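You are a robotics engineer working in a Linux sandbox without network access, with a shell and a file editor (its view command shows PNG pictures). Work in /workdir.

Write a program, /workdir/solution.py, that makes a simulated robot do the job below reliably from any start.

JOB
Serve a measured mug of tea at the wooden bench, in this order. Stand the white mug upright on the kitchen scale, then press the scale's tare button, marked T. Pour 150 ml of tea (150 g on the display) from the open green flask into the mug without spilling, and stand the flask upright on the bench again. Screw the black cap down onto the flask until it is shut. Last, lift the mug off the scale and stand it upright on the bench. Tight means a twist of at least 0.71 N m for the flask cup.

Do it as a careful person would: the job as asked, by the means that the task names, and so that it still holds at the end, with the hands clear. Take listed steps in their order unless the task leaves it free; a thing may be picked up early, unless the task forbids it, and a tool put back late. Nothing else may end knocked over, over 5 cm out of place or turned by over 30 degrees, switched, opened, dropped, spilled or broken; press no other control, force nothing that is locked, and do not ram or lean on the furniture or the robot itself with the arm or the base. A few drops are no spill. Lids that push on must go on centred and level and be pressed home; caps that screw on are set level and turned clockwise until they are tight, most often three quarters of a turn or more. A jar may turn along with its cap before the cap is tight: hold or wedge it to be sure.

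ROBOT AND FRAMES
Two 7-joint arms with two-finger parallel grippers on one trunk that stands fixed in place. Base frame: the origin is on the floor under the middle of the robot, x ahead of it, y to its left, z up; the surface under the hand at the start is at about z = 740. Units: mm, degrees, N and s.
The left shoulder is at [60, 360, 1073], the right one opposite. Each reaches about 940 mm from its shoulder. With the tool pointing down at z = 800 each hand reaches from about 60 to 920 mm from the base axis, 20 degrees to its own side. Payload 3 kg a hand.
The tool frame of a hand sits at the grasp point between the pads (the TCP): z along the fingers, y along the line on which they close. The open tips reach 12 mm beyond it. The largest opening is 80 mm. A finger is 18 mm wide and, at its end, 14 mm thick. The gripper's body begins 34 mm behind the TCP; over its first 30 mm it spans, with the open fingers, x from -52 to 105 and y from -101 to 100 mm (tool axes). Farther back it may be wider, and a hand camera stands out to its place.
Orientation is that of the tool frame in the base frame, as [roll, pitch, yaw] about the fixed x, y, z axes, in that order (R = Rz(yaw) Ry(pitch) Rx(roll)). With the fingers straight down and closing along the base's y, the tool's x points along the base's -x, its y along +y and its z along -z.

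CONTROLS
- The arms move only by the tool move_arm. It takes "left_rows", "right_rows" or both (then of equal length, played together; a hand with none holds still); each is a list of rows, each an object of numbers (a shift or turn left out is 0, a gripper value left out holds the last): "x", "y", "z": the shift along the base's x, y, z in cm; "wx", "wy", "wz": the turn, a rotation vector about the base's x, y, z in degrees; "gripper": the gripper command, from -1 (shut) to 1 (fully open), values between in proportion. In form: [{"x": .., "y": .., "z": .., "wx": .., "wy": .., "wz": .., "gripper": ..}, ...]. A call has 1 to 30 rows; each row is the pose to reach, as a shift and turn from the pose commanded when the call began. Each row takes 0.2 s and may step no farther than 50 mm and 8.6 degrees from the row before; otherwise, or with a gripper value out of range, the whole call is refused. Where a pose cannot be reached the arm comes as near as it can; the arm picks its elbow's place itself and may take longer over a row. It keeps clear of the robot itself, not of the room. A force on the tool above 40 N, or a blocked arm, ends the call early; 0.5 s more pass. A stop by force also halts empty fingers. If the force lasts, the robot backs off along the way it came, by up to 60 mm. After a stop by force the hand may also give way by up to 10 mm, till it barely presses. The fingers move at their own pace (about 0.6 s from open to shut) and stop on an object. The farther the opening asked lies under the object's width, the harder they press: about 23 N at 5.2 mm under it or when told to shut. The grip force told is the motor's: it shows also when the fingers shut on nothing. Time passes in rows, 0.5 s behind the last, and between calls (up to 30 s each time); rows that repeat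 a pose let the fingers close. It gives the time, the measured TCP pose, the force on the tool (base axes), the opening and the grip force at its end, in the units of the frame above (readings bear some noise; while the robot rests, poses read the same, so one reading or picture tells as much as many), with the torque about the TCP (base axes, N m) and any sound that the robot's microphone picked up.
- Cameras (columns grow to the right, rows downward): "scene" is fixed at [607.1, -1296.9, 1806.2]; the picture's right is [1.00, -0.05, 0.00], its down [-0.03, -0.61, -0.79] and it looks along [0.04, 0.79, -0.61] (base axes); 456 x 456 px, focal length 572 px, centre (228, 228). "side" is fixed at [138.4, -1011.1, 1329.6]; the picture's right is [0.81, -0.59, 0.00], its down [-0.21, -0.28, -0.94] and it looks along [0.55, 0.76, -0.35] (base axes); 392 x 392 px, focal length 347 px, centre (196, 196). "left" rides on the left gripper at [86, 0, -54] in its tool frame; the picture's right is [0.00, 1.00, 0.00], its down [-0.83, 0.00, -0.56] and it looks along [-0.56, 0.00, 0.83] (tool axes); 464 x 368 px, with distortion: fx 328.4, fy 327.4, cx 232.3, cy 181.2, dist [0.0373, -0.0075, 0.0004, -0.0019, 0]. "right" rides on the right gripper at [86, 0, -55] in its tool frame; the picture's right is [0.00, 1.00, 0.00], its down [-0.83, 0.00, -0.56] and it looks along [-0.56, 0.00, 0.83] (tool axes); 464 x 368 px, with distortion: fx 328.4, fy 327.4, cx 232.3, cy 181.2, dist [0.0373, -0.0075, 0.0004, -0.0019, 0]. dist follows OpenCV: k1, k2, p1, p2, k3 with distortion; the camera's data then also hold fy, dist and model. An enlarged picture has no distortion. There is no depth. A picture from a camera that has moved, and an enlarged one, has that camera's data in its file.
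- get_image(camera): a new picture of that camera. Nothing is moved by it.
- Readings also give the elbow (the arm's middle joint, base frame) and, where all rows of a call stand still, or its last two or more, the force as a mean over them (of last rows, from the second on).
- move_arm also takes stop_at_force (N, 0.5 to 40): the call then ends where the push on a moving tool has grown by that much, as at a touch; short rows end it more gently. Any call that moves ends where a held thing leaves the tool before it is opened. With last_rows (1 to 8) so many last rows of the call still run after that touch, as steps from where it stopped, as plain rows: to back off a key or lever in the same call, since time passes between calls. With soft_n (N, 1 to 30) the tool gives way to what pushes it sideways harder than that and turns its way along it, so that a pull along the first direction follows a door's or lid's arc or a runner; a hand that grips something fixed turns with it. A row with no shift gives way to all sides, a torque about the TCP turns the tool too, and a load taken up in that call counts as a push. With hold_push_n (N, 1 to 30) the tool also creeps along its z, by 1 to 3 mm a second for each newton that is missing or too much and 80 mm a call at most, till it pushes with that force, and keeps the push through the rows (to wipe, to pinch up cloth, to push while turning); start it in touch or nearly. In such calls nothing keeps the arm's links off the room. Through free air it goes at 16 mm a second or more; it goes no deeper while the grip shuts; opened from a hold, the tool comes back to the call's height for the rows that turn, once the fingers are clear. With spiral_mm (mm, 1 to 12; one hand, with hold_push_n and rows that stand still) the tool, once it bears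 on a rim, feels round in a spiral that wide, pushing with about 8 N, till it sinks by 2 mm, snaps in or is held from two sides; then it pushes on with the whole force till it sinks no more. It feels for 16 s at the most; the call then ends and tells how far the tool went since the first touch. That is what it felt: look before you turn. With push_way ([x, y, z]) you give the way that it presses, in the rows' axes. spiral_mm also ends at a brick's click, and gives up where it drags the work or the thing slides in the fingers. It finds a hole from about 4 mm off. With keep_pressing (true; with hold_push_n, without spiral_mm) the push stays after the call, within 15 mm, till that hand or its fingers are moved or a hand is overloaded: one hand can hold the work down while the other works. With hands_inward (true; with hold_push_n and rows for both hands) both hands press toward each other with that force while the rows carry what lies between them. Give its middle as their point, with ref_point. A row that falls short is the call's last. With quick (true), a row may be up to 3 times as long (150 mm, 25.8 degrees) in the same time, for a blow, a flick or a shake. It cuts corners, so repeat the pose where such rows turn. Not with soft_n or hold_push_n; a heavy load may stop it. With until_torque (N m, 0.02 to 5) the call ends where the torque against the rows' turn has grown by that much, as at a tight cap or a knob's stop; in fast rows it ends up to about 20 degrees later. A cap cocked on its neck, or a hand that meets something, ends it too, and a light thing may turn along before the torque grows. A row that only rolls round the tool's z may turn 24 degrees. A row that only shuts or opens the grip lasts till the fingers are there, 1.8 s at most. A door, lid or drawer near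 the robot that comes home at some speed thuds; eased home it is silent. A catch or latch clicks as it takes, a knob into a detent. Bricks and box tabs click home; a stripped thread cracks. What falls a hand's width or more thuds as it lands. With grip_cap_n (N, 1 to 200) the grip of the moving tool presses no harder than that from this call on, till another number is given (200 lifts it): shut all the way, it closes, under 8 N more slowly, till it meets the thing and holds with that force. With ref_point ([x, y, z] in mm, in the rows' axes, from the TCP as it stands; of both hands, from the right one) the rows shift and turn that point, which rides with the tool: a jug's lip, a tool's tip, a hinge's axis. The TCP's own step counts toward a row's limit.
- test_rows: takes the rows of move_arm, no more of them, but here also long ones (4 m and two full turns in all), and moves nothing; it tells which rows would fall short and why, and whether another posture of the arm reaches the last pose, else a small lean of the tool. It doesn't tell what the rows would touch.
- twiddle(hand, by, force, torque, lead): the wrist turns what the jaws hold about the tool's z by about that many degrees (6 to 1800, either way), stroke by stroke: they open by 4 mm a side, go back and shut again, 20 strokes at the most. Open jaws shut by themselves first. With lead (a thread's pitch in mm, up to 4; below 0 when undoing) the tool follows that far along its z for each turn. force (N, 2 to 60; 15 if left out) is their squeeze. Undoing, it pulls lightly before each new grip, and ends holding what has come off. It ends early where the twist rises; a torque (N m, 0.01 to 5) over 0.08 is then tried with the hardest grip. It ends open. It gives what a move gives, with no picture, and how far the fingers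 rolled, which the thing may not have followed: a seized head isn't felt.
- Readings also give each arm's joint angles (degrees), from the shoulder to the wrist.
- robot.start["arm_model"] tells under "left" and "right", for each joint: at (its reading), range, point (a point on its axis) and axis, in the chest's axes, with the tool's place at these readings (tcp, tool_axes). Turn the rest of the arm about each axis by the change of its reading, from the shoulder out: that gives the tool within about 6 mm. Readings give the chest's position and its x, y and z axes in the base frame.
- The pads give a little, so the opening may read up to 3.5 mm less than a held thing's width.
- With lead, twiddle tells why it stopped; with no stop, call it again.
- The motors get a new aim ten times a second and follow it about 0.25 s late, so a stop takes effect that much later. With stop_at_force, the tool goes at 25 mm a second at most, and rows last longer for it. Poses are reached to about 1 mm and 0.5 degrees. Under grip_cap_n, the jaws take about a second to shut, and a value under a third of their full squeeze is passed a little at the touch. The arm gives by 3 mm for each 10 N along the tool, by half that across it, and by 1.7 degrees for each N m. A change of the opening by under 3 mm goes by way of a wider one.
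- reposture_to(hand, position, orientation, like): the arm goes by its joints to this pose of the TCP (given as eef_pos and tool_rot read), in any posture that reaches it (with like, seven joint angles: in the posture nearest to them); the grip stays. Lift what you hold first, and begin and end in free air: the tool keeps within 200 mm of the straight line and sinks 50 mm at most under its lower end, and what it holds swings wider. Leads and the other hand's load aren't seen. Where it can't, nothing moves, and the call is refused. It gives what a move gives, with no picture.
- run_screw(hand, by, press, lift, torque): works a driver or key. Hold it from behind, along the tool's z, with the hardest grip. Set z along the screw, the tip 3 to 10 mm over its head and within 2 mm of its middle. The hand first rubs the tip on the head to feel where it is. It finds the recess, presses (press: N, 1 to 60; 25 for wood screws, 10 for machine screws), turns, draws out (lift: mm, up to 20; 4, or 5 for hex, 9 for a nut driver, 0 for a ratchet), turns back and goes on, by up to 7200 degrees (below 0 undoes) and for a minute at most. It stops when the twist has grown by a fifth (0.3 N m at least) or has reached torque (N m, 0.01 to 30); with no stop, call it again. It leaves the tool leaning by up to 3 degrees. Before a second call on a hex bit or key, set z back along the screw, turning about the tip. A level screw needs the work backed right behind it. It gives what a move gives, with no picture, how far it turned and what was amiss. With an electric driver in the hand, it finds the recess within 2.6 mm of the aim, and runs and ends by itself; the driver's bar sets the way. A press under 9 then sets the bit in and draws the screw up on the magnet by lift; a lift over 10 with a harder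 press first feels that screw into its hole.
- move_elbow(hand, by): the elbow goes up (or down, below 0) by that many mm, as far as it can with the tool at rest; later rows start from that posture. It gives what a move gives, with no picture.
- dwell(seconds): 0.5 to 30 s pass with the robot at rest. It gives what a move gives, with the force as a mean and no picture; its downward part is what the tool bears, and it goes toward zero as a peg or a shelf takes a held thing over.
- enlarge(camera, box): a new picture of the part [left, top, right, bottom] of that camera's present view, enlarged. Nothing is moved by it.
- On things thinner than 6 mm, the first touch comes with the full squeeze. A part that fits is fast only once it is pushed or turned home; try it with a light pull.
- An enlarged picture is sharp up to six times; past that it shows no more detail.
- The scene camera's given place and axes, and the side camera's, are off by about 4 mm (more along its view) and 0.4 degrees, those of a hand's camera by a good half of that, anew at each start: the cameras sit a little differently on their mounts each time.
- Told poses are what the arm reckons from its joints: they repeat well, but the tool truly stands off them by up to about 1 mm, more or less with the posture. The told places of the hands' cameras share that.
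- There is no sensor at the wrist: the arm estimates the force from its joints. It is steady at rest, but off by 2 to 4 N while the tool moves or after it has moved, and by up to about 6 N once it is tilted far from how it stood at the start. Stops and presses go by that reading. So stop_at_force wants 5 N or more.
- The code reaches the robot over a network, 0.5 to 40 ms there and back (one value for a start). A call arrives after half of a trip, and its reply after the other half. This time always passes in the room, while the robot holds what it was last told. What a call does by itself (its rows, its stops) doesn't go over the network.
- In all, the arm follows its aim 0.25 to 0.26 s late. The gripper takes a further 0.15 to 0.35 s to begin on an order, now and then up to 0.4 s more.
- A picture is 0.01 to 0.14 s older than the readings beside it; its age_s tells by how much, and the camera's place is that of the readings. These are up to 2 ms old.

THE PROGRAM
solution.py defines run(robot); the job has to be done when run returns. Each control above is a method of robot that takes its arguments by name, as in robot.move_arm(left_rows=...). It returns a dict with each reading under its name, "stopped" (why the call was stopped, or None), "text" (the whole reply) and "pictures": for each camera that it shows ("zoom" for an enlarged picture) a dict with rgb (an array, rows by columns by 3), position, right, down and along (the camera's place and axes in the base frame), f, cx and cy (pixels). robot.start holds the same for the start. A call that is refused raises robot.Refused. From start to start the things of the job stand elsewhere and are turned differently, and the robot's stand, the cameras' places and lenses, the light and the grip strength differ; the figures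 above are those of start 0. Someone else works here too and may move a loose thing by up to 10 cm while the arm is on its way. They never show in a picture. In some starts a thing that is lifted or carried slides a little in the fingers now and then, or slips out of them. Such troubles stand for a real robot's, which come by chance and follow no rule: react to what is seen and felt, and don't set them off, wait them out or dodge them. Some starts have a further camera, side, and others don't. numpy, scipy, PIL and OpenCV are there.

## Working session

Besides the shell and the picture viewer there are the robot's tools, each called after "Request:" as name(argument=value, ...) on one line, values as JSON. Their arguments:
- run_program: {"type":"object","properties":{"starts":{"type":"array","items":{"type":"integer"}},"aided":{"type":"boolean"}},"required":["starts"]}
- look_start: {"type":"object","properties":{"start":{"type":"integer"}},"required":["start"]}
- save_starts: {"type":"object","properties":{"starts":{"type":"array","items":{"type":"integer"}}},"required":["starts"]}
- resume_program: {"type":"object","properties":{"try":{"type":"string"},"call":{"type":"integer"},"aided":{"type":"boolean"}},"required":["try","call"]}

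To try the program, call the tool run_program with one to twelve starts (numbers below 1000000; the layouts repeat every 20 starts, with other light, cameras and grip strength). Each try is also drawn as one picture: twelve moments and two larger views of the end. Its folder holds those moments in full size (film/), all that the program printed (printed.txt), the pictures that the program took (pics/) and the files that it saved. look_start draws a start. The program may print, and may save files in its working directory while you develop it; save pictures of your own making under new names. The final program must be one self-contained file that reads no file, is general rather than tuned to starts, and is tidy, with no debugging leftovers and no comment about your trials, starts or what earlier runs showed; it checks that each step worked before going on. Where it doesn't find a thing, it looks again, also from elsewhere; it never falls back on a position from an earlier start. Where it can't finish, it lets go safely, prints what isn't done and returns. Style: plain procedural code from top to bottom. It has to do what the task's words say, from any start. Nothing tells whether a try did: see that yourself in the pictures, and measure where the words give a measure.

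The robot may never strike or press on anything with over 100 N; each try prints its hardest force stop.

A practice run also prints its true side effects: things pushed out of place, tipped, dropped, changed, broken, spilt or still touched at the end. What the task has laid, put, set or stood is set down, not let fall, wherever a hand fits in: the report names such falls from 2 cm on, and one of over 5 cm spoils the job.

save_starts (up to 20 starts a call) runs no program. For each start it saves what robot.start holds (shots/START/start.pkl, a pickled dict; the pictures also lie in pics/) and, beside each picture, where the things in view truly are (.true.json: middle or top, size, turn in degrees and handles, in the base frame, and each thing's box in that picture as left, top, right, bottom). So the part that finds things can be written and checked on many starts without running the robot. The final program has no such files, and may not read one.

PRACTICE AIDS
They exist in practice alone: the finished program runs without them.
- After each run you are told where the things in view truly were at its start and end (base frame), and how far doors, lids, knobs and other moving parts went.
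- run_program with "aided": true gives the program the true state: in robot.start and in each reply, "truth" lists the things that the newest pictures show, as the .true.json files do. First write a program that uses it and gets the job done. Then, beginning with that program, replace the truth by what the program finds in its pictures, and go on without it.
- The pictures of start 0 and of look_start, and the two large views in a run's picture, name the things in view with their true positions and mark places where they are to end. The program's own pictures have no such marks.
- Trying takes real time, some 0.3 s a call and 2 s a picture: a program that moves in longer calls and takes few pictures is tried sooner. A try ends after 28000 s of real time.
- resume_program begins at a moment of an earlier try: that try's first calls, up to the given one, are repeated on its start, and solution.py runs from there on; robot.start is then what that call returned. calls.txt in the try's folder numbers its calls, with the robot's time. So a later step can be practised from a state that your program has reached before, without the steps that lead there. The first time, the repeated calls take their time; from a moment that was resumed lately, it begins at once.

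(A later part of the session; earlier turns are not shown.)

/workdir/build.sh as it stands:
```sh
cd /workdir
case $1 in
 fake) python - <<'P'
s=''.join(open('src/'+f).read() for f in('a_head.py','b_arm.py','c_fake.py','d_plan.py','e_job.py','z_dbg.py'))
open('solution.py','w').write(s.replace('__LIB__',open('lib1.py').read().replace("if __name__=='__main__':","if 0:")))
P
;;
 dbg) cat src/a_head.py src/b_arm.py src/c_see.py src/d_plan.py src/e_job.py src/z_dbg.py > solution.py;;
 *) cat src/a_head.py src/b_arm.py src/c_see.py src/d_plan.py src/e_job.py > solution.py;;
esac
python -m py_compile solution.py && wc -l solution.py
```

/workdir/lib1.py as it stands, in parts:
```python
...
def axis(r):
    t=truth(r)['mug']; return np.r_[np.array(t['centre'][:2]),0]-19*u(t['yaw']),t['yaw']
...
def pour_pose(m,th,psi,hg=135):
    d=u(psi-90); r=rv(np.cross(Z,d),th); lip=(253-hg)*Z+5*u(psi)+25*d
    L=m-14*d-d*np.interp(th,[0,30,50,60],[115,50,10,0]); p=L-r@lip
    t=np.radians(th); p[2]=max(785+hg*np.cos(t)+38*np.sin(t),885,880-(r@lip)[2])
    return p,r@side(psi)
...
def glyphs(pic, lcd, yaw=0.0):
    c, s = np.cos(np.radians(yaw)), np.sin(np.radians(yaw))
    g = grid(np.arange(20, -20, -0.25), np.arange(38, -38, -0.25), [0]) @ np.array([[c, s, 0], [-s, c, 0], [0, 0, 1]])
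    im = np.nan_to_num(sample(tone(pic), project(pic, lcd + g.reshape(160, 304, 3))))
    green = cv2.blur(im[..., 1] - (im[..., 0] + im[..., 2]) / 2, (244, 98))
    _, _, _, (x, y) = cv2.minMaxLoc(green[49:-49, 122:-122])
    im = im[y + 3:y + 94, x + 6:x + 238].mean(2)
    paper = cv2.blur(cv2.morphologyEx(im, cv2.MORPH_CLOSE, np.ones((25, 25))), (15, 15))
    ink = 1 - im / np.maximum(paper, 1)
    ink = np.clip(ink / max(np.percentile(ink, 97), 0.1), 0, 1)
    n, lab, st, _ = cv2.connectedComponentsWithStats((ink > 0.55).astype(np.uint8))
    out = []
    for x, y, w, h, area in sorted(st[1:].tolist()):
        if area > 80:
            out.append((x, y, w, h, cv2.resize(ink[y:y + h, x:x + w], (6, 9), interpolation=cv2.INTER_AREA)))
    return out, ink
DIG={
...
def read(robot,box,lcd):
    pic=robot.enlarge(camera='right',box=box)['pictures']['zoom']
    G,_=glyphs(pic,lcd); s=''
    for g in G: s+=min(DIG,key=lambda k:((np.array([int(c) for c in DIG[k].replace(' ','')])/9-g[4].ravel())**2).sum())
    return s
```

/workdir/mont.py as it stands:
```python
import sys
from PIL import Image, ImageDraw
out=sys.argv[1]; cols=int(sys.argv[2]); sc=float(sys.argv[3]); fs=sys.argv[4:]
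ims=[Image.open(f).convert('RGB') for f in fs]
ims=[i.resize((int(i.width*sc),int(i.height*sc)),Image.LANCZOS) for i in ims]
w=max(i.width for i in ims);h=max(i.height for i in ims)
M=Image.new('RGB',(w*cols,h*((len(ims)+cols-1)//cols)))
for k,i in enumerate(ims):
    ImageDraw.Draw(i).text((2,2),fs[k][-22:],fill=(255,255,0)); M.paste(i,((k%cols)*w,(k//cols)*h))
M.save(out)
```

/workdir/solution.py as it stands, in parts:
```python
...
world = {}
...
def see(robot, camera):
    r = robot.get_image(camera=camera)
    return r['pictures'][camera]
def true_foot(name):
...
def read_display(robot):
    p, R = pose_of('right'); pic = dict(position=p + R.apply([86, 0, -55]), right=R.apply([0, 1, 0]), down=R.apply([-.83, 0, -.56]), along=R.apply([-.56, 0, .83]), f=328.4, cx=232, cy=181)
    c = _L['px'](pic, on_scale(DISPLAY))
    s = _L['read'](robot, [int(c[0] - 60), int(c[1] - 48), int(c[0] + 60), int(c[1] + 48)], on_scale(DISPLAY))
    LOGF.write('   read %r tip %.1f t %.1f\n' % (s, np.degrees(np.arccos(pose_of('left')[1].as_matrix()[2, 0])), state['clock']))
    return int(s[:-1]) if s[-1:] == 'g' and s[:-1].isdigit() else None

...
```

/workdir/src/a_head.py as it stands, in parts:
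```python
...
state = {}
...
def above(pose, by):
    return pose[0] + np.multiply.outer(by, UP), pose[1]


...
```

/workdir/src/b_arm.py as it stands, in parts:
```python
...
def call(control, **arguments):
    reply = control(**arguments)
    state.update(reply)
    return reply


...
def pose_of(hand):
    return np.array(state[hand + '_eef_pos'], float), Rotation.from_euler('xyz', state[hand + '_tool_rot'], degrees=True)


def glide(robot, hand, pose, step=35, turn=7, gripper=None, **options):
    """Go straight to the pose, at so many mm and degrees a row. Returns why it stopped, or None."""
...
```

View /workdir/runs/010_start20/film.png

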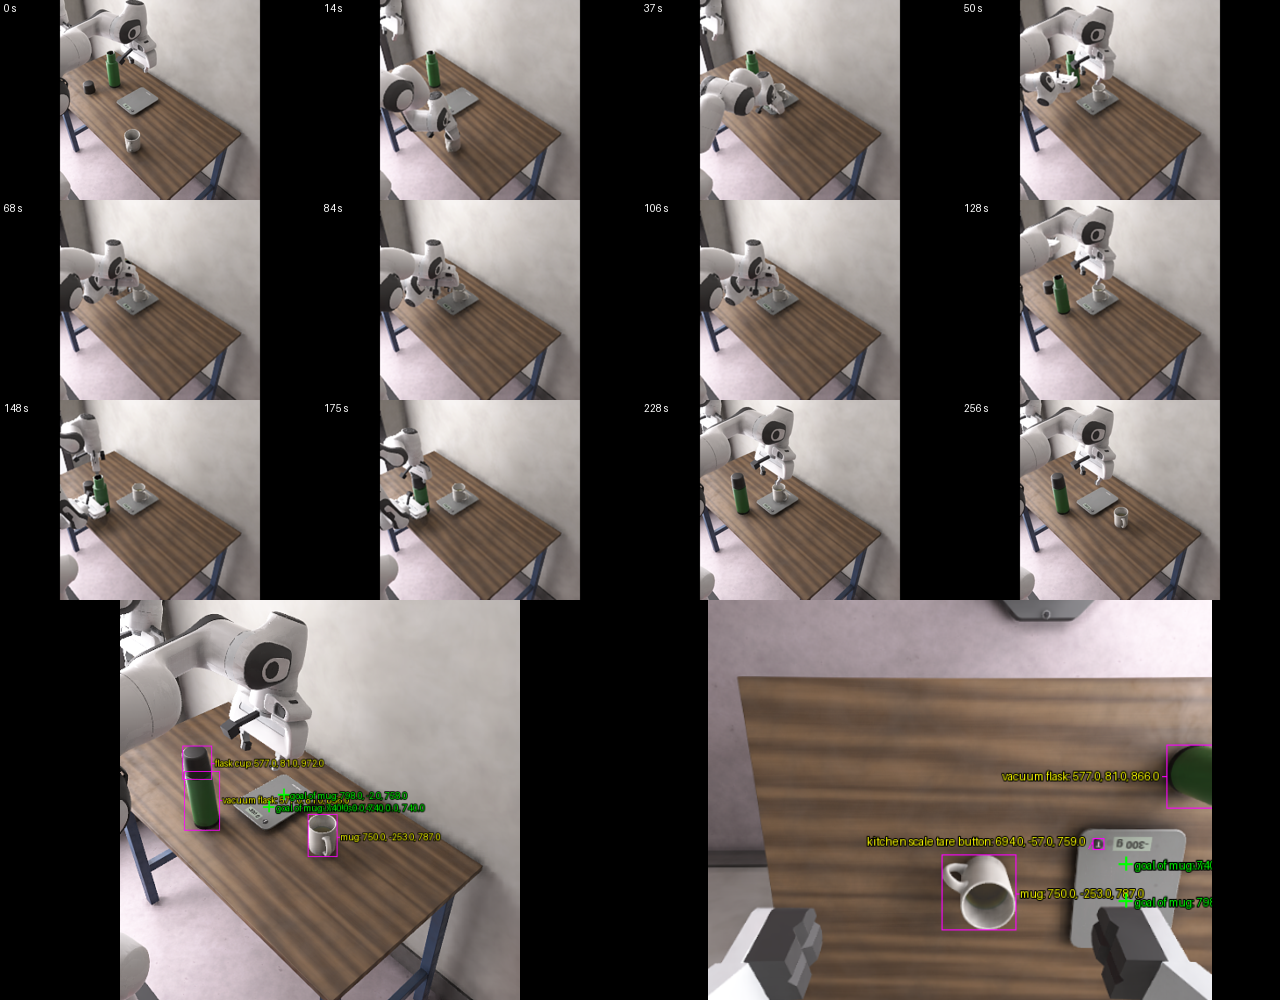

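```bash
cd /workdir
sed -n '/^213 /,/^222 /p' runs/010_start20/log.txt | cut -c1-200; sed -n '/^10 /,/^14 /p' runs/010_start20/log.txt | cut -c1-200; python mont.py pics/m.png 3 1 runs/010_start20/pics/{018_right,214_right,226_right,040_left,043_left,166_right,174_left,177_left,183_left,188_left,202_left,205_right}.png
```

```text
213 234s mug_on_bench/carry_mug/travel/move r p=757,15,923 F=0,0,2 w=80.0 q=28,49,-1,68,5,54,-21
214 pic right mug_on_bench/carry_mug/confirm
215 235s mug_on_bench/carry_mug/move r p=763,20,878 F=1,2,1 w=35.5 q=28,54,-1,66,5,50,-21
216 238s mug_on_bench/carry_mug/take r p=769,25,846 F=-1,1,1 w=35.5 q=28,59,-1,62,5,49,-21
217 239s mug_on_bench/carry_mug/take/grip r p=771,24,847 F=1,1,0 w=4.7 q=29,59,-1,62,5,48,-21
218 240s mug_on_bench/carry_mug/lift/move r p=763,26,854 F=1,2,-4 w=4.7 q=28,58,-0,63,5,51,-21 IN=18,-49,40 tilt=3
219 241s mug_on_bench/carry_mug/lift/move r p=768,24,867 F=0,1,-4 w=4.7 q=29,57,-1,62,4,51,-20 IN=18,-48,40 tilt=2
220 244s mug_on_bench/carry_mug/move r p=753,-204,865 F=1,1,-4 w=4.7 q=24,39,-12,97,11,35,-4 IN=18,-49,40 tilt=2
221 247s mug_on_bench/carry_mug/set_down r p=753,-204,830 F=1,2,-4 w=4.7 q=23,42,-11,97,12,32,-4 IN=18,-49,40 tilt=2 [stopped: stopped in row 11 (right hand): the force on the tool changed by as much 
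222 248s mug_on_bench/carry_mug/set_down r p=753,-204,830 F=0,1,-3 w=4.7 q=23,43,-11,96,12,32,-3 IN=18,-49,40 tilt=1 [stopped: stopped in row 3 (right hand): the force on the tool changed by as much a
10 12s mug_on_scale/carry_mug/take r p=538,-222,821 F=1,2,0 w=35.5 q=10,18,4,142,-26,11,46
11 14s mug_on_scale/carry_mug/take/grip r p=538,-222,821 F=0,1,2 w=5.9 q=10,18,3,142,-26,12,46
12 15s mug_on_scale/carry_mug/lift/move r p=538,-222,864 F=1,2,-3 w=5.9 q=6,11,9,144,-18,17,40 IN=19,-47,32 tilt=2
13 19s mug_on_scale/carry_mug/move r p=767,19,865 F=-0,2,-2 w=5.9 q=12,60,25,62,-20,54,-21 IN=19,-48,32 tilt=2
14 22s mug_on_scale/carry_mug/set_down r p=767,18,840 F=0,2,-1 w=5.9 q=13,62,24,63,-21,51,-21 IN=19,-48,31 tilt=1 [stopped: stopped in row 9 (right hand): the force on the tool changed by as much as wTraceback (most recent call last):
  File "/workdir/mont.py", line 4, in <module>
    ims=[Image.open(f).convert('RGB') for f in fs]
         ~~~~~~~~~~^^^
    fp = builtins.open(filename, "rb")
FileNotFoundError: [Errno 2] No such file or directory: 'runs/010_start20/pics/018_right.png'
```

View /workdir/pics/m.png

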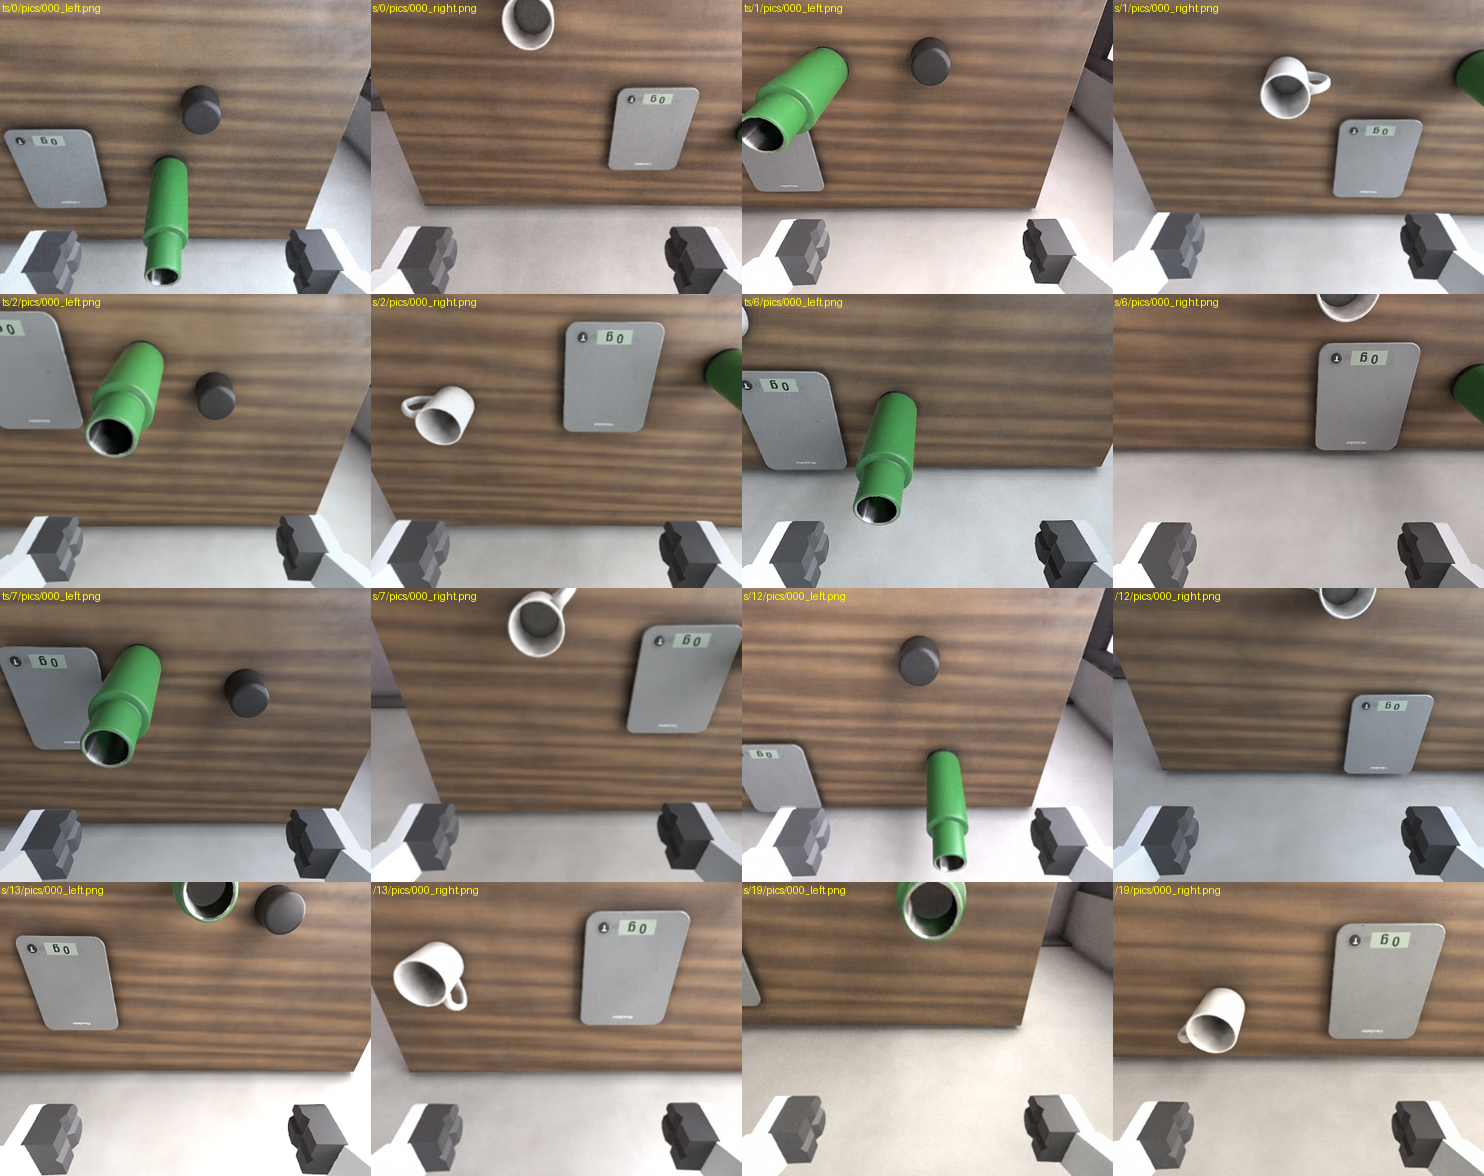

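```bash
cd /workdir; ls runs/010_start20/pics | grep png | grep -v zoom | tr '\n' ' '; cat src/a_head.py src/b_arm.py > solution.py; cat >> solution.py <<'E'
def run(robot):
    state.update(robot.start); p,R=pose_of('right'); tgt=(np.array([769.,25,839]),R)
    def rep(): print(state['right_eef_pos'],state['right_tool_rot'],state['right_joint angles'],state['right_wrist_force'],state['right_torque'],[ (k,v) for k,v in state.items() if k.startswith('right ')])
    glide(robot,'right',tgt,step=5,stop_at_force=8); rep(); print(state['text'][:300],'...',state['text'][-500:])
    for k in range(3): call(robot.dwell,seconds=0.5); rep()
    glide(robot,'right',tgt,step=5); rep()
    glide(robot,'right',above(tgt,25),step=12); rep()
E
```

```text
000_left.png 000_right.png 000_scene.png 000_side.png 003_scene.png 004_left.png 005_right.png 009_right.png 022_right.png 025_right.png 041_scene.png 042_left.png 043_right.png 048_left.png 051_left.png 062_right.png 176_left.png 181_scene.png 182_left.png 183_right.png 188_right.png 190_right.png 197_left.png 200_left.png 207_left.png 213_left.png 229_left.png 233_right.png 239_scene.png 240_left.png 241_right.png 243_right.png 256_right.png 
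```

Request:
resume_program(try="runs/010_start20", call=215)

```text
start 20: the program ran to its end; ended at 242 s after 6 calls; force stops 0; side effects: none; picture: runs/011_start20/film.png
truly, at the start (base frame, mm): mug middle [518.0, -269.0, 787.0], turned -147.0 degrees; kitchen scale pan top [798.0, -2.0, 758.0], turned -90.0 degrees; kitchen scale tare button middle [694.0, -57.0, 759.0], slid to -0.0 (shut 0.0, open 2.0); vacuum flask middle [779.0, 238.0, 866.0], turned 141.0 degrees; side bench top [740.0, 0.0, 740.0], turned 90.0 degrees; flask cup middle [620.0, 300.0, 773.0], turned 90.0 degrees
truly, at the end (base frame, mm): mug middle [797.0, -19.0, 805.0], turned -83.0 degrees; kitchen scale pan top [798.0, -2.0, 758.0], turned -90.0 degrees; vacuum flask middle [576.0, 81.0, 866.0], turned 138.0 degrees; side bench top [740.0, 0.0, 740.0], turned 90.0 degrees; kitchen scale middle [780.0, -2.0, 749.0], turned -90.0 degrees; flask cup middle [576.0, 81.0, 972.0], turned 92.0 degrees
truly, parts that move: kitchen scale tare button slides from 0 (shut) to 2 (open) mm: -0 at the start, -0 to 1.4 on the way, -0 at the end
[771.6, 25.2, 845.2] [180.0, 10.8, -134.2] [28.3, 59.8, -0.7, 61.3, 5.1, 48.8, -20.8] [0.0, 0.5, 1.0] [0.0, -0.02, 0.14] [("right joints allow a turn about the tool's z of", [150.0, -200.0])]
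clock: 237.3
left_eef_pos: [535.6, 220.3, 1213.0]
left_tool_rot: [-179.9, -18.8, -179.9]
left_wrist_force: [-1.0, -0.8, -0.4]
left_torque: [0.17, 0.11, -0.11]
left_grip_width: 80.0
left_finger_force: 0.1
left_joint angles: [21.4, 0.8, -7.3, 94.3, 4.9, 103.2, 14.6]
left_elbow: [143.8, 338.0, 1388.1]
 ... 71.6, 25.2, 845.2]
right_tool_rot: [180.0, 10.8, -134.2]
right_wrist_force: [0.0, 0.5, 1.0]
right_torque: [0.0, -0.02, 0.14]
right_grip_width: 35.5
right_finger_force: 0.0
right_joint angles: [28.3, 59.8, -0.7, 61.3, 5.1, 48.8, -20.8]
right_elbow: [337.2, -212.0, 1160.9]
right joints allow a turn about the tool's z of: [150.0, -200.0]
the right forearm leant on something, up to 16 N
chest position: [-0.4, -0.2, 1072.9]
chest axes: [[1.0, 0.0, 0.0003], [0.0, 1.0, 0.0002], [-0.0003, -0.0002, 1.0]]
[771.7, 25.2, 845.2] [180.0, 10.8, -134.2] [28.3, 59.8, -0.7, 61.3, 5.1, 48.7, -20.8] [-0.2, 0.7, 0.8] [-0.01, -0.07, 0.15] [("right joints allow a turn about the tool's z of", [150.0, -200.0])]
[771.7, 25.2, 845.1] [180.0, 10.8, -134.2] [28.3, 59.8, -0.7, 61.3, 5.1, 48.7, -20.8] [-0.2, 0.9, 1.0] [0.0, -0.04, 0.15] [("right joints allow a turn about the tool's z of", [150.0, -200.0])]
[771.7, 25.2, 845.1] [180.0, 10.8, -134.2] [28.3, 59.8, -0.7, 61.3, 5.1, 48.7, -20.8] [0.0, 0.9, 0.9] [-0.02, -0.01, 0.16] [("right joints allow a turn about the tool's z of", [150.0, -200.0])]
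[771.1, 24.7, 845.2] [-179.9, 10.9, -134.0] [28.3, 59.6, -0.7, 61.7, 5.1, 48.4, -21.0] [0.0, 0.6, 1.0] [-0.03, 0.04, 0.17] [("right joints allow a turn about the tool's z of", [150.0, -200.0])]
[763.6, 25.7, 851.2] [-179.8, 9.0, -133.7] [28.9, 58.4, -1.0, 62.4, 4.4, 50.7, -20.4] [0.7, 1.1, 0.4] [-0.13, 0.12, 0.18] [("right joints allow a turn about the tool's z of", [150.0, -200.0])]
```

```bash
cd /workdir
ls runs/010_start20/pics | grep zoom.png | tail -12 | head -8 > /tmp/l; python mont.py pics/m.png 4 0.6 $(sed 's#^#runs/010_start20/pics/#' /tmp/l); cd runs/010_start20/pics; python ../../../mont.py ../../../pics/m2.png 4 0.8 022_right.png 243_right.png 256_right.png 048_left.png 051_left.png 188_right.png 197_left.png 200_left.png 207_left.png 213_left.png 229_left.png 233_right.png 062_right.png 004_left.png 005_right.png 182_left.png; cat 229_left.json | head -c 600
```

```text
{"position": [622.9, 152.9, 1122.3], "right": [0.8586, -0.5127, 0.0003], "down": [-0.4241, -0.71, 0.5622], "along": [-0.2881, -0.4828, -0.827], "f": 328.4, "cx": 232.3, "cy": 181.2, "fy": 327.4, "dist": [0.0373, -0.0075, 0.0004, -0.0019, 0], "model": "radial", "age_s": 0.035}
```

View /workdir/pics/m.png

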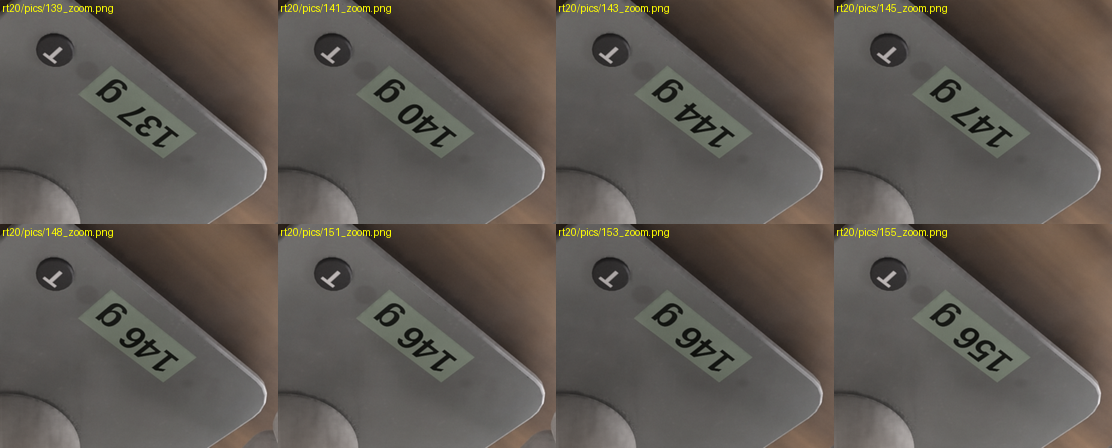

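View /workdir/pics/m2.png

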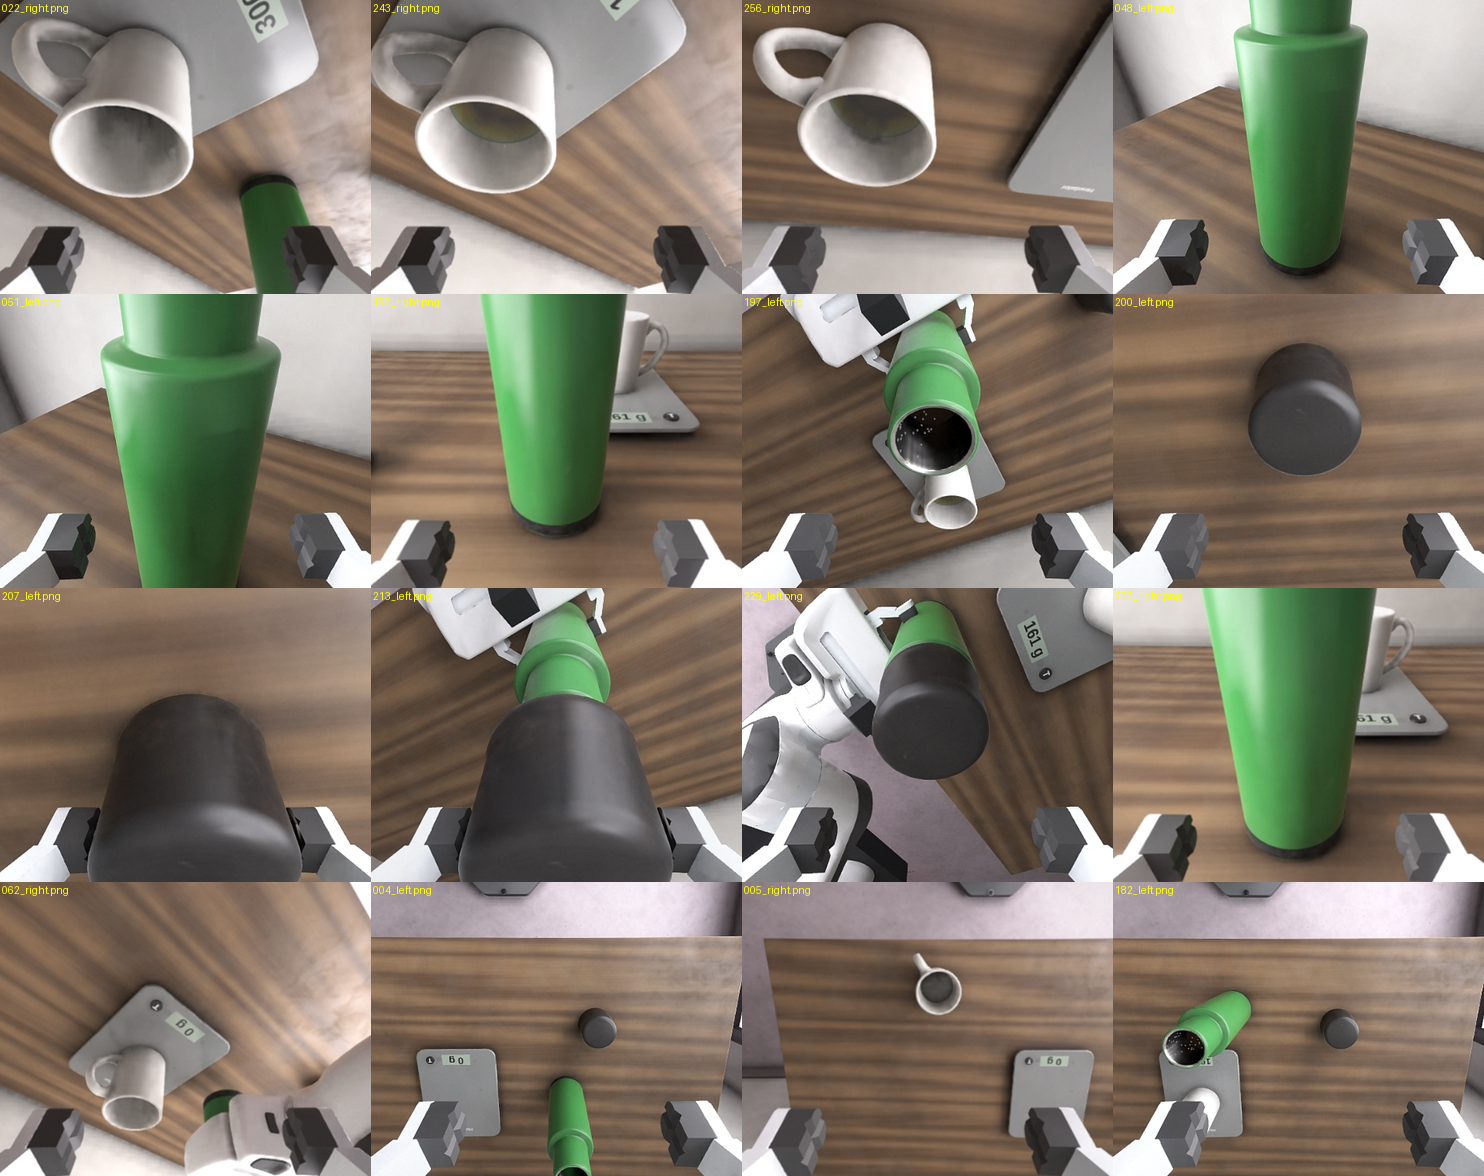

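```bash
cd /workdir; python - <<'E'
s=open('lib1.py').read()
s=s.replace("""        if area > 80:
            out.append((x, y, w, h, cv2.resize(ink[y:y + h, x:x + w], (6, 9), interpolation=cv2.INTER_AREA)))""","""        if area > 80:
            for part in np.array_split(ink[y:y + h, x:x + w], max(round(w / h / 0.8), 1), axis=1):
                out.append((x, y, w, h, cv2.resize(part, (6, 9), interpolation=cv2.INTER_AREA)))""")
open('lib1.py','w').write(s)
E
sh build.sh fake; cp solution.py /tmp/base.py; cat >> solution.py <<'E'
def _run(robot):
    state.update(robot.start); see(robot,'right'); world['mug']=true_foot('mug'); world['scale']=np.array([798,-2,758.]); world['scale turn']=0
    cur=[56.]
    def tipto(t,rate=8):
        a,b=pour_pose(cur[0],18,0),pour_pose(t,18,0); n=int(abs(t-cur[0])/rate)+1
        d=np.r_[(b[0]-a[0])/10,(b[1]*a[1].inv()).as_rotvec(degrees=True)]
        call(robot.move_arm,left_rows=[dict(zip(('x','y','z','wx','wy','wz'),(d*(k+1)/n).tolist())) for k in range(n)]); cur[0]=t
    def rd(out):
        g=read_display(robot); out.append('%s@%.1f/%.1f'%(g,cur[0],np.degrees(np.arccos(pose_of('left')[1].as_matrix()[2, 0])))); return g
    tipto(76,1.5); tip=76; grams=0
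    for goal,backrate in ((40,8),(46,8),(100,8),(106,1.5),(150,1.5),(156,3),(200,3)):
        out=[]; clock=state['clock']; rate=0; tipto(tip,0.7); 
        while grams+0.5*rate<goal-0.3:
            wanted=np.clip((goal-grams)/4-2,2.0,10)
            tip+=1.0 if grams==0 else np.clip(0.25*(np.sqrt(wanted)-np.sqrt(rate))+0.02*wanted,-1,0.8)
            tipto(tip); g=rd(out)
            if g is not None: rate=0.4*rate+0.6*max(g-grams,0)/(state['clock']-clock); grams,clock=g,state['clock']
        tipto(tip-4,backrate); out.append('|'); rd(out)
        for k in range(2): call(robot.dwell,seconds=0.5); grams=rd(out)
        print(goal,' '.join(out)); tip-=1
    tipto(50,3)
E
```

```text
949 solution.py
```

Request:
resume_program(try="runs/010_start20", call=55, aided=true)

```text
start 20: the program ran to its end; ended at 147 s after 164 calls; force stops 0; side effects: flask tipped; flask is still touched; picture: runs/012_start20/film.png
truly, at the start (base frame, mm): mug middle [518.0, -269.0, 787.0], turned -147.0 degrees; kitchen scale pan top [798.0, -2.0, 758.0], turned -90.0 degrees; kitchen scale tare button middle [694.0, -57.0, 759.0], slid to -0.0 (shut 0.0, open 2.0); vacuum flask middle [779.0, 238.0, 866.0], turned 141.0 degrees; side bench top [740.0, 0.0, 740.0], turned 90.0 degrees; flask cup middle [620.0, 300.0, 773.0], turned 90.0 degrees
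truly, at the end (base frame, mm): mug middle [797.0, -19.0, 805.0], turned -83.0 degrees; kitchen scale pan top [798.0, -2.0, 758.0], turned -90.0 degrees; kitchen scale tare button middle [694.0, -57.0, 759.0], slid to -0.0 (shut 0.0, open 2.0); vacuum flask middle [752.0, 129.0, 897.0], turned 139.0 degrees; side bench top [740.0, 0.0, 740.0], turned 90.0 degrees; kitchen scale middle [780.0, -2.0, 749.0], turned -90.0 degrees; flask cup middle [620.0, 300.0, 773.0], turned 90.0 degrees
truly, parts that move: kitchen scale tare button slides from 0 (shut) to 2 (open) mm: -0 at the start, -0 to 1.4 on the way, -0 at the end
40 0@77.0/77.4 0@78.0/78.3 0@79.0/79.5 0@80.0/80.3 0@81.0/81.2 14@82.0/82.2 27@81.8/82.2 35@81.1/81.5 | 36@77.1/77.5 33@77.1/77.6 33@77.1/77.6
46 33@80.5/80.8 33@80.9/81.1 33@81.3/81.7 35@81.7/82.0 40@81.8/82.0 43@81.7/82.0 46@81.5/82.0 | 48@77.5/78.0 48@77.5/78.0 48@77.5/78.0
100 48@81.3/81.6 49@82.1/82.4 53@82.9/83.4 63@83.4/83.7 73@83.4/83.7 81@83.2/83.7 88@82.8/83.3 91@82.4/83.0 93@82.2/82.7 94@82.1/82.7 94@82.1/82.7 94@82.2/82.7 94@82.5/82.7 95@82.8/83.0 96@82.9/83.3 96@83.0/83.3 98@83.3/83.3 99@83.3/83.7 | 102@79.3/79.6 102@79.3/79.6 102@79.3/79.6
106 102@82.7/83.2 103@83.1/83.5 103@83.3/83.5 104@83.6/83.9 106@83.7/83.9 | 110@79.7/80.2 110@79.7/80.2 110@79.7/80.2
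150 110@83.5/83.8 110@84.3/84.5 115@85.1/85.3 127@85.4/85.7 138@85.1/85.4 145@84.6/85.1 | 148@80.6/80.9 148@80.6/80.9 148@80.6/80.9
156 148@84.0/84.2 148@84.4/84.6 148@84.8/85.0 149@85.2/85.5 153@85.3/85.4 156@85.2/85.4 | 159@81.2/81.6 160@81.2/81.6 160@81.2/81.6
200 160@85.0/85.3 160@85.8/86.0 166@86.6/86.9 177@86.9/87.3 188@86.6/87.1 195@86.1/86.6 | 198@82.1/82.3 198@82.1/82.3 198@82.1/82.3
```

```bash
cd /workdir; cat > flow.py <<'E'
import re,numpy as np
from scipy.optimize import least_squares
def seq(f):
    out=[]
    for l in open(f):
        m=re.match(r"   read '(\d+)g' tip ([\d.]+) t ([\d.]+)",l)
        if m: out.append((float(m[3]),float(m[2]),int(m[1])))
    return np.array([o for o in out if 75<o[1]])
def model(x,D):
    th0,c,k,p,lag,imp=x; dt=0.05; T=np.arange(D[0,0],D[-1,0]+.1,dt); m=0; M=[];Q=[]
    tt=np.ravel(np.c_[D[:-1,0]+0.3,D[1:,0]-0.2]); th=np.interp(T,tt,np.ravel(np.c_[D[:-1,1],D[1:,1]]))
    for a in th:
        q=k*(max(c*(a-th0)-m,0)/40)**p; m+=q*dt; M.append(m); Q.append(q)
    return np.interp(D[:,0]-lag,T,np.array(M)+imp*np.array(Q))
for f in('runs/012_start20/log.txt','runs/010_start20/log.txt'):
    D=seq(f); D=D[D[:,0]>(69 if '010' in f else 0)]
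    r=least_squares(lambda x:model(x,D)-D[:,2],[79,29,4,2,.4,.1]); print(r.x.round(2),np.std(r.fun).round(2)); print(r.fun.round(0).astype(int).tolist())
E
python flow.py
```

```text
[78.42 32.25  0.32  4.24  0.58  0.21] 1.52
[0, 0, 0, 0, 1, -7, -6, -3, -3, 0, 0, 0, 1, 1, 2, 1, 1, 0, 1, 0, 0, 0, 0, 0, 1, 4, 3, 2, 0, -1, -1, -1, 0, 0, -1, -1, 1, 0, 0, 0, 0, 0, 0, -1, 1, 1, 2, 0, 0, 0, 0, 1, 1, 1, 2, 0, -1, -1, -1, -1, -1, 0, 1, 0, 0, -1, -2, -2, -2, 0, -1, 0, 1, 1, 1, 0, 0]
[78.4  31.07  1.53  2.62  0.5   0.38] 2.59
[0, 0, 0, 1, -1, 1, 0, -1, 0, 0, 0, 0, 1, -1, -2, 0, 0, 0, 0, 0, 1, 1, 1, 3, 2, 2, 4, 4, 4, -4, -7, -7]/workdir/flow.py:13: RuntimeWarning: overflow encountered in scalar power
  q=k*(max(c*(a-th0)-m,0)/40)**p; m+=q*dt; M.append(m); Q.append(q)
```

```bash
cd /workdir; cat > flow2.py <<'E'
import numpy as np
def sim(P,seed):
    r=np.random.default_rng(seed); th0=r.uniform(72,82); c=r.uniform(24,34); p=r.uniform(2.4,4.2); k=np.exp(np.interp(p,[2.4,4.2],np.log([1.8,.33])))*r.uniform(.8,1.25); lag=r.uniform(.45,.65); imp=r.uniform(.1,.4)
    dt=.05; M=[0.];tip=th0-r.uniform(2,4); act=tip; m=0.; bias=0
    def run(to,n=15):
        nonlocal m,act,bias
        a0=act; bias=0.6*bias+r.normal()*0.13; a1=to+bias
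        for i in range(n):
            act=a0+(a1-a0)*min(max((i-5)/5,0),1); q=min(k*(max(c*(act-th0)-m,0)/40)**p,60); m+=q*dt; M.append(m+imp*q)
        return round(M[max(len(M)-1-int(lag/dt),0)]+r.normal()*.3*(m>1))
    g=0; rate=0; step=0; n=0; top=0; rm=0
    while g+P['lead']*rate<149.5 and n<150:
        wanted=np.clip((150-g)/P['T']-P['off'],P['lo'],P['hi'])
        step=P['s0'] if g<=0 else np.clip(P['g']*(np.cbrt(wanted)-np.cbrt(rate))+0.023*wanted-P['d']*step,-1,0.8)
        tip+=step; x=run(tip); rate=P['f']*rate+(1-P['f'])*max(x-g,0)/.75; g=x; n+=1; rm=max(rm,rate)
    run(tip-6); run(tip-6)
    return m-150,n,rm
P=dict(lead=.9,T=4,off=2,lo=2.5,hi=9,s0=1.3,g=.4,d=.3,f=.3)
def ev(P):
    R=np.array([sim(P,s) for s in range(150)]); return R[:,0].mean(),R[:,0].std(),abs(R[:,0]).max(),R[:,1].mean(),R[:,2].max()
print(np.round(ev(P),2))
for k,vs in dict(lead=[.6,1.2],T=[3,6],off=[0,4],lo=[1.8,3.2],hi=[7,12],s0=[1,1.8],g=[.15,.25,.6],d=[0,.6],f=[0,.5]).items():
    for v in vs: print(k,v,np.round(ev({**P,k:v}),2))
E
python flow2.py
```

```text
[-0.28  1.18  4.23 35.92 23.99]
lead 0.6 [ 0.31  1.03  3.26 36.28 23.99]
lead 1.2 [-1.15  1.35  7.56 35.41 23.99]
T 3 [-0.92  1.59  6.28 32.59 23.99]
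T 6 [-0.26  1.14  3.19 41.47 23.99]
off 0 [-1.13  1.5   5.61 32.14 23.99]
off 4 [-0.32  1.2   3.48 39.16 23.99]
lo 1.8 [-0.31  1.    3.16 37.97 23.99]
lo 3.2 [-0.23  1.38  4.15 34.48 23.99]
hi 7 [-0.24  1.15  3.97 40.93 23.99]
hi 12 [-0.23  1.13  3.65 31.84 23.99]
s0 1 [-0.1   1.28  4.61 37.84 12.74]
s0 1.8 [-0.21  1.25  4.14 33.46 41.25]
g 0.15 [-0.59  1.21  4.06 35.87 23.99]
g 0.25 [-0.41  1.27  4.14 35.74 23.99]
g 0.6 [-0.18  1.24  2.89 35.97 23.99]
d 0 [-0.18  1.32  4.03 32.56 23.99]
d 0.6 [-0.36  1.02  3.17 39.03 23.99]
f 0 [-0.25  1.6   4.36 35.36 30.67]
f 0.5 [-0.13  1.1   2.93 36.43 18.33]
```

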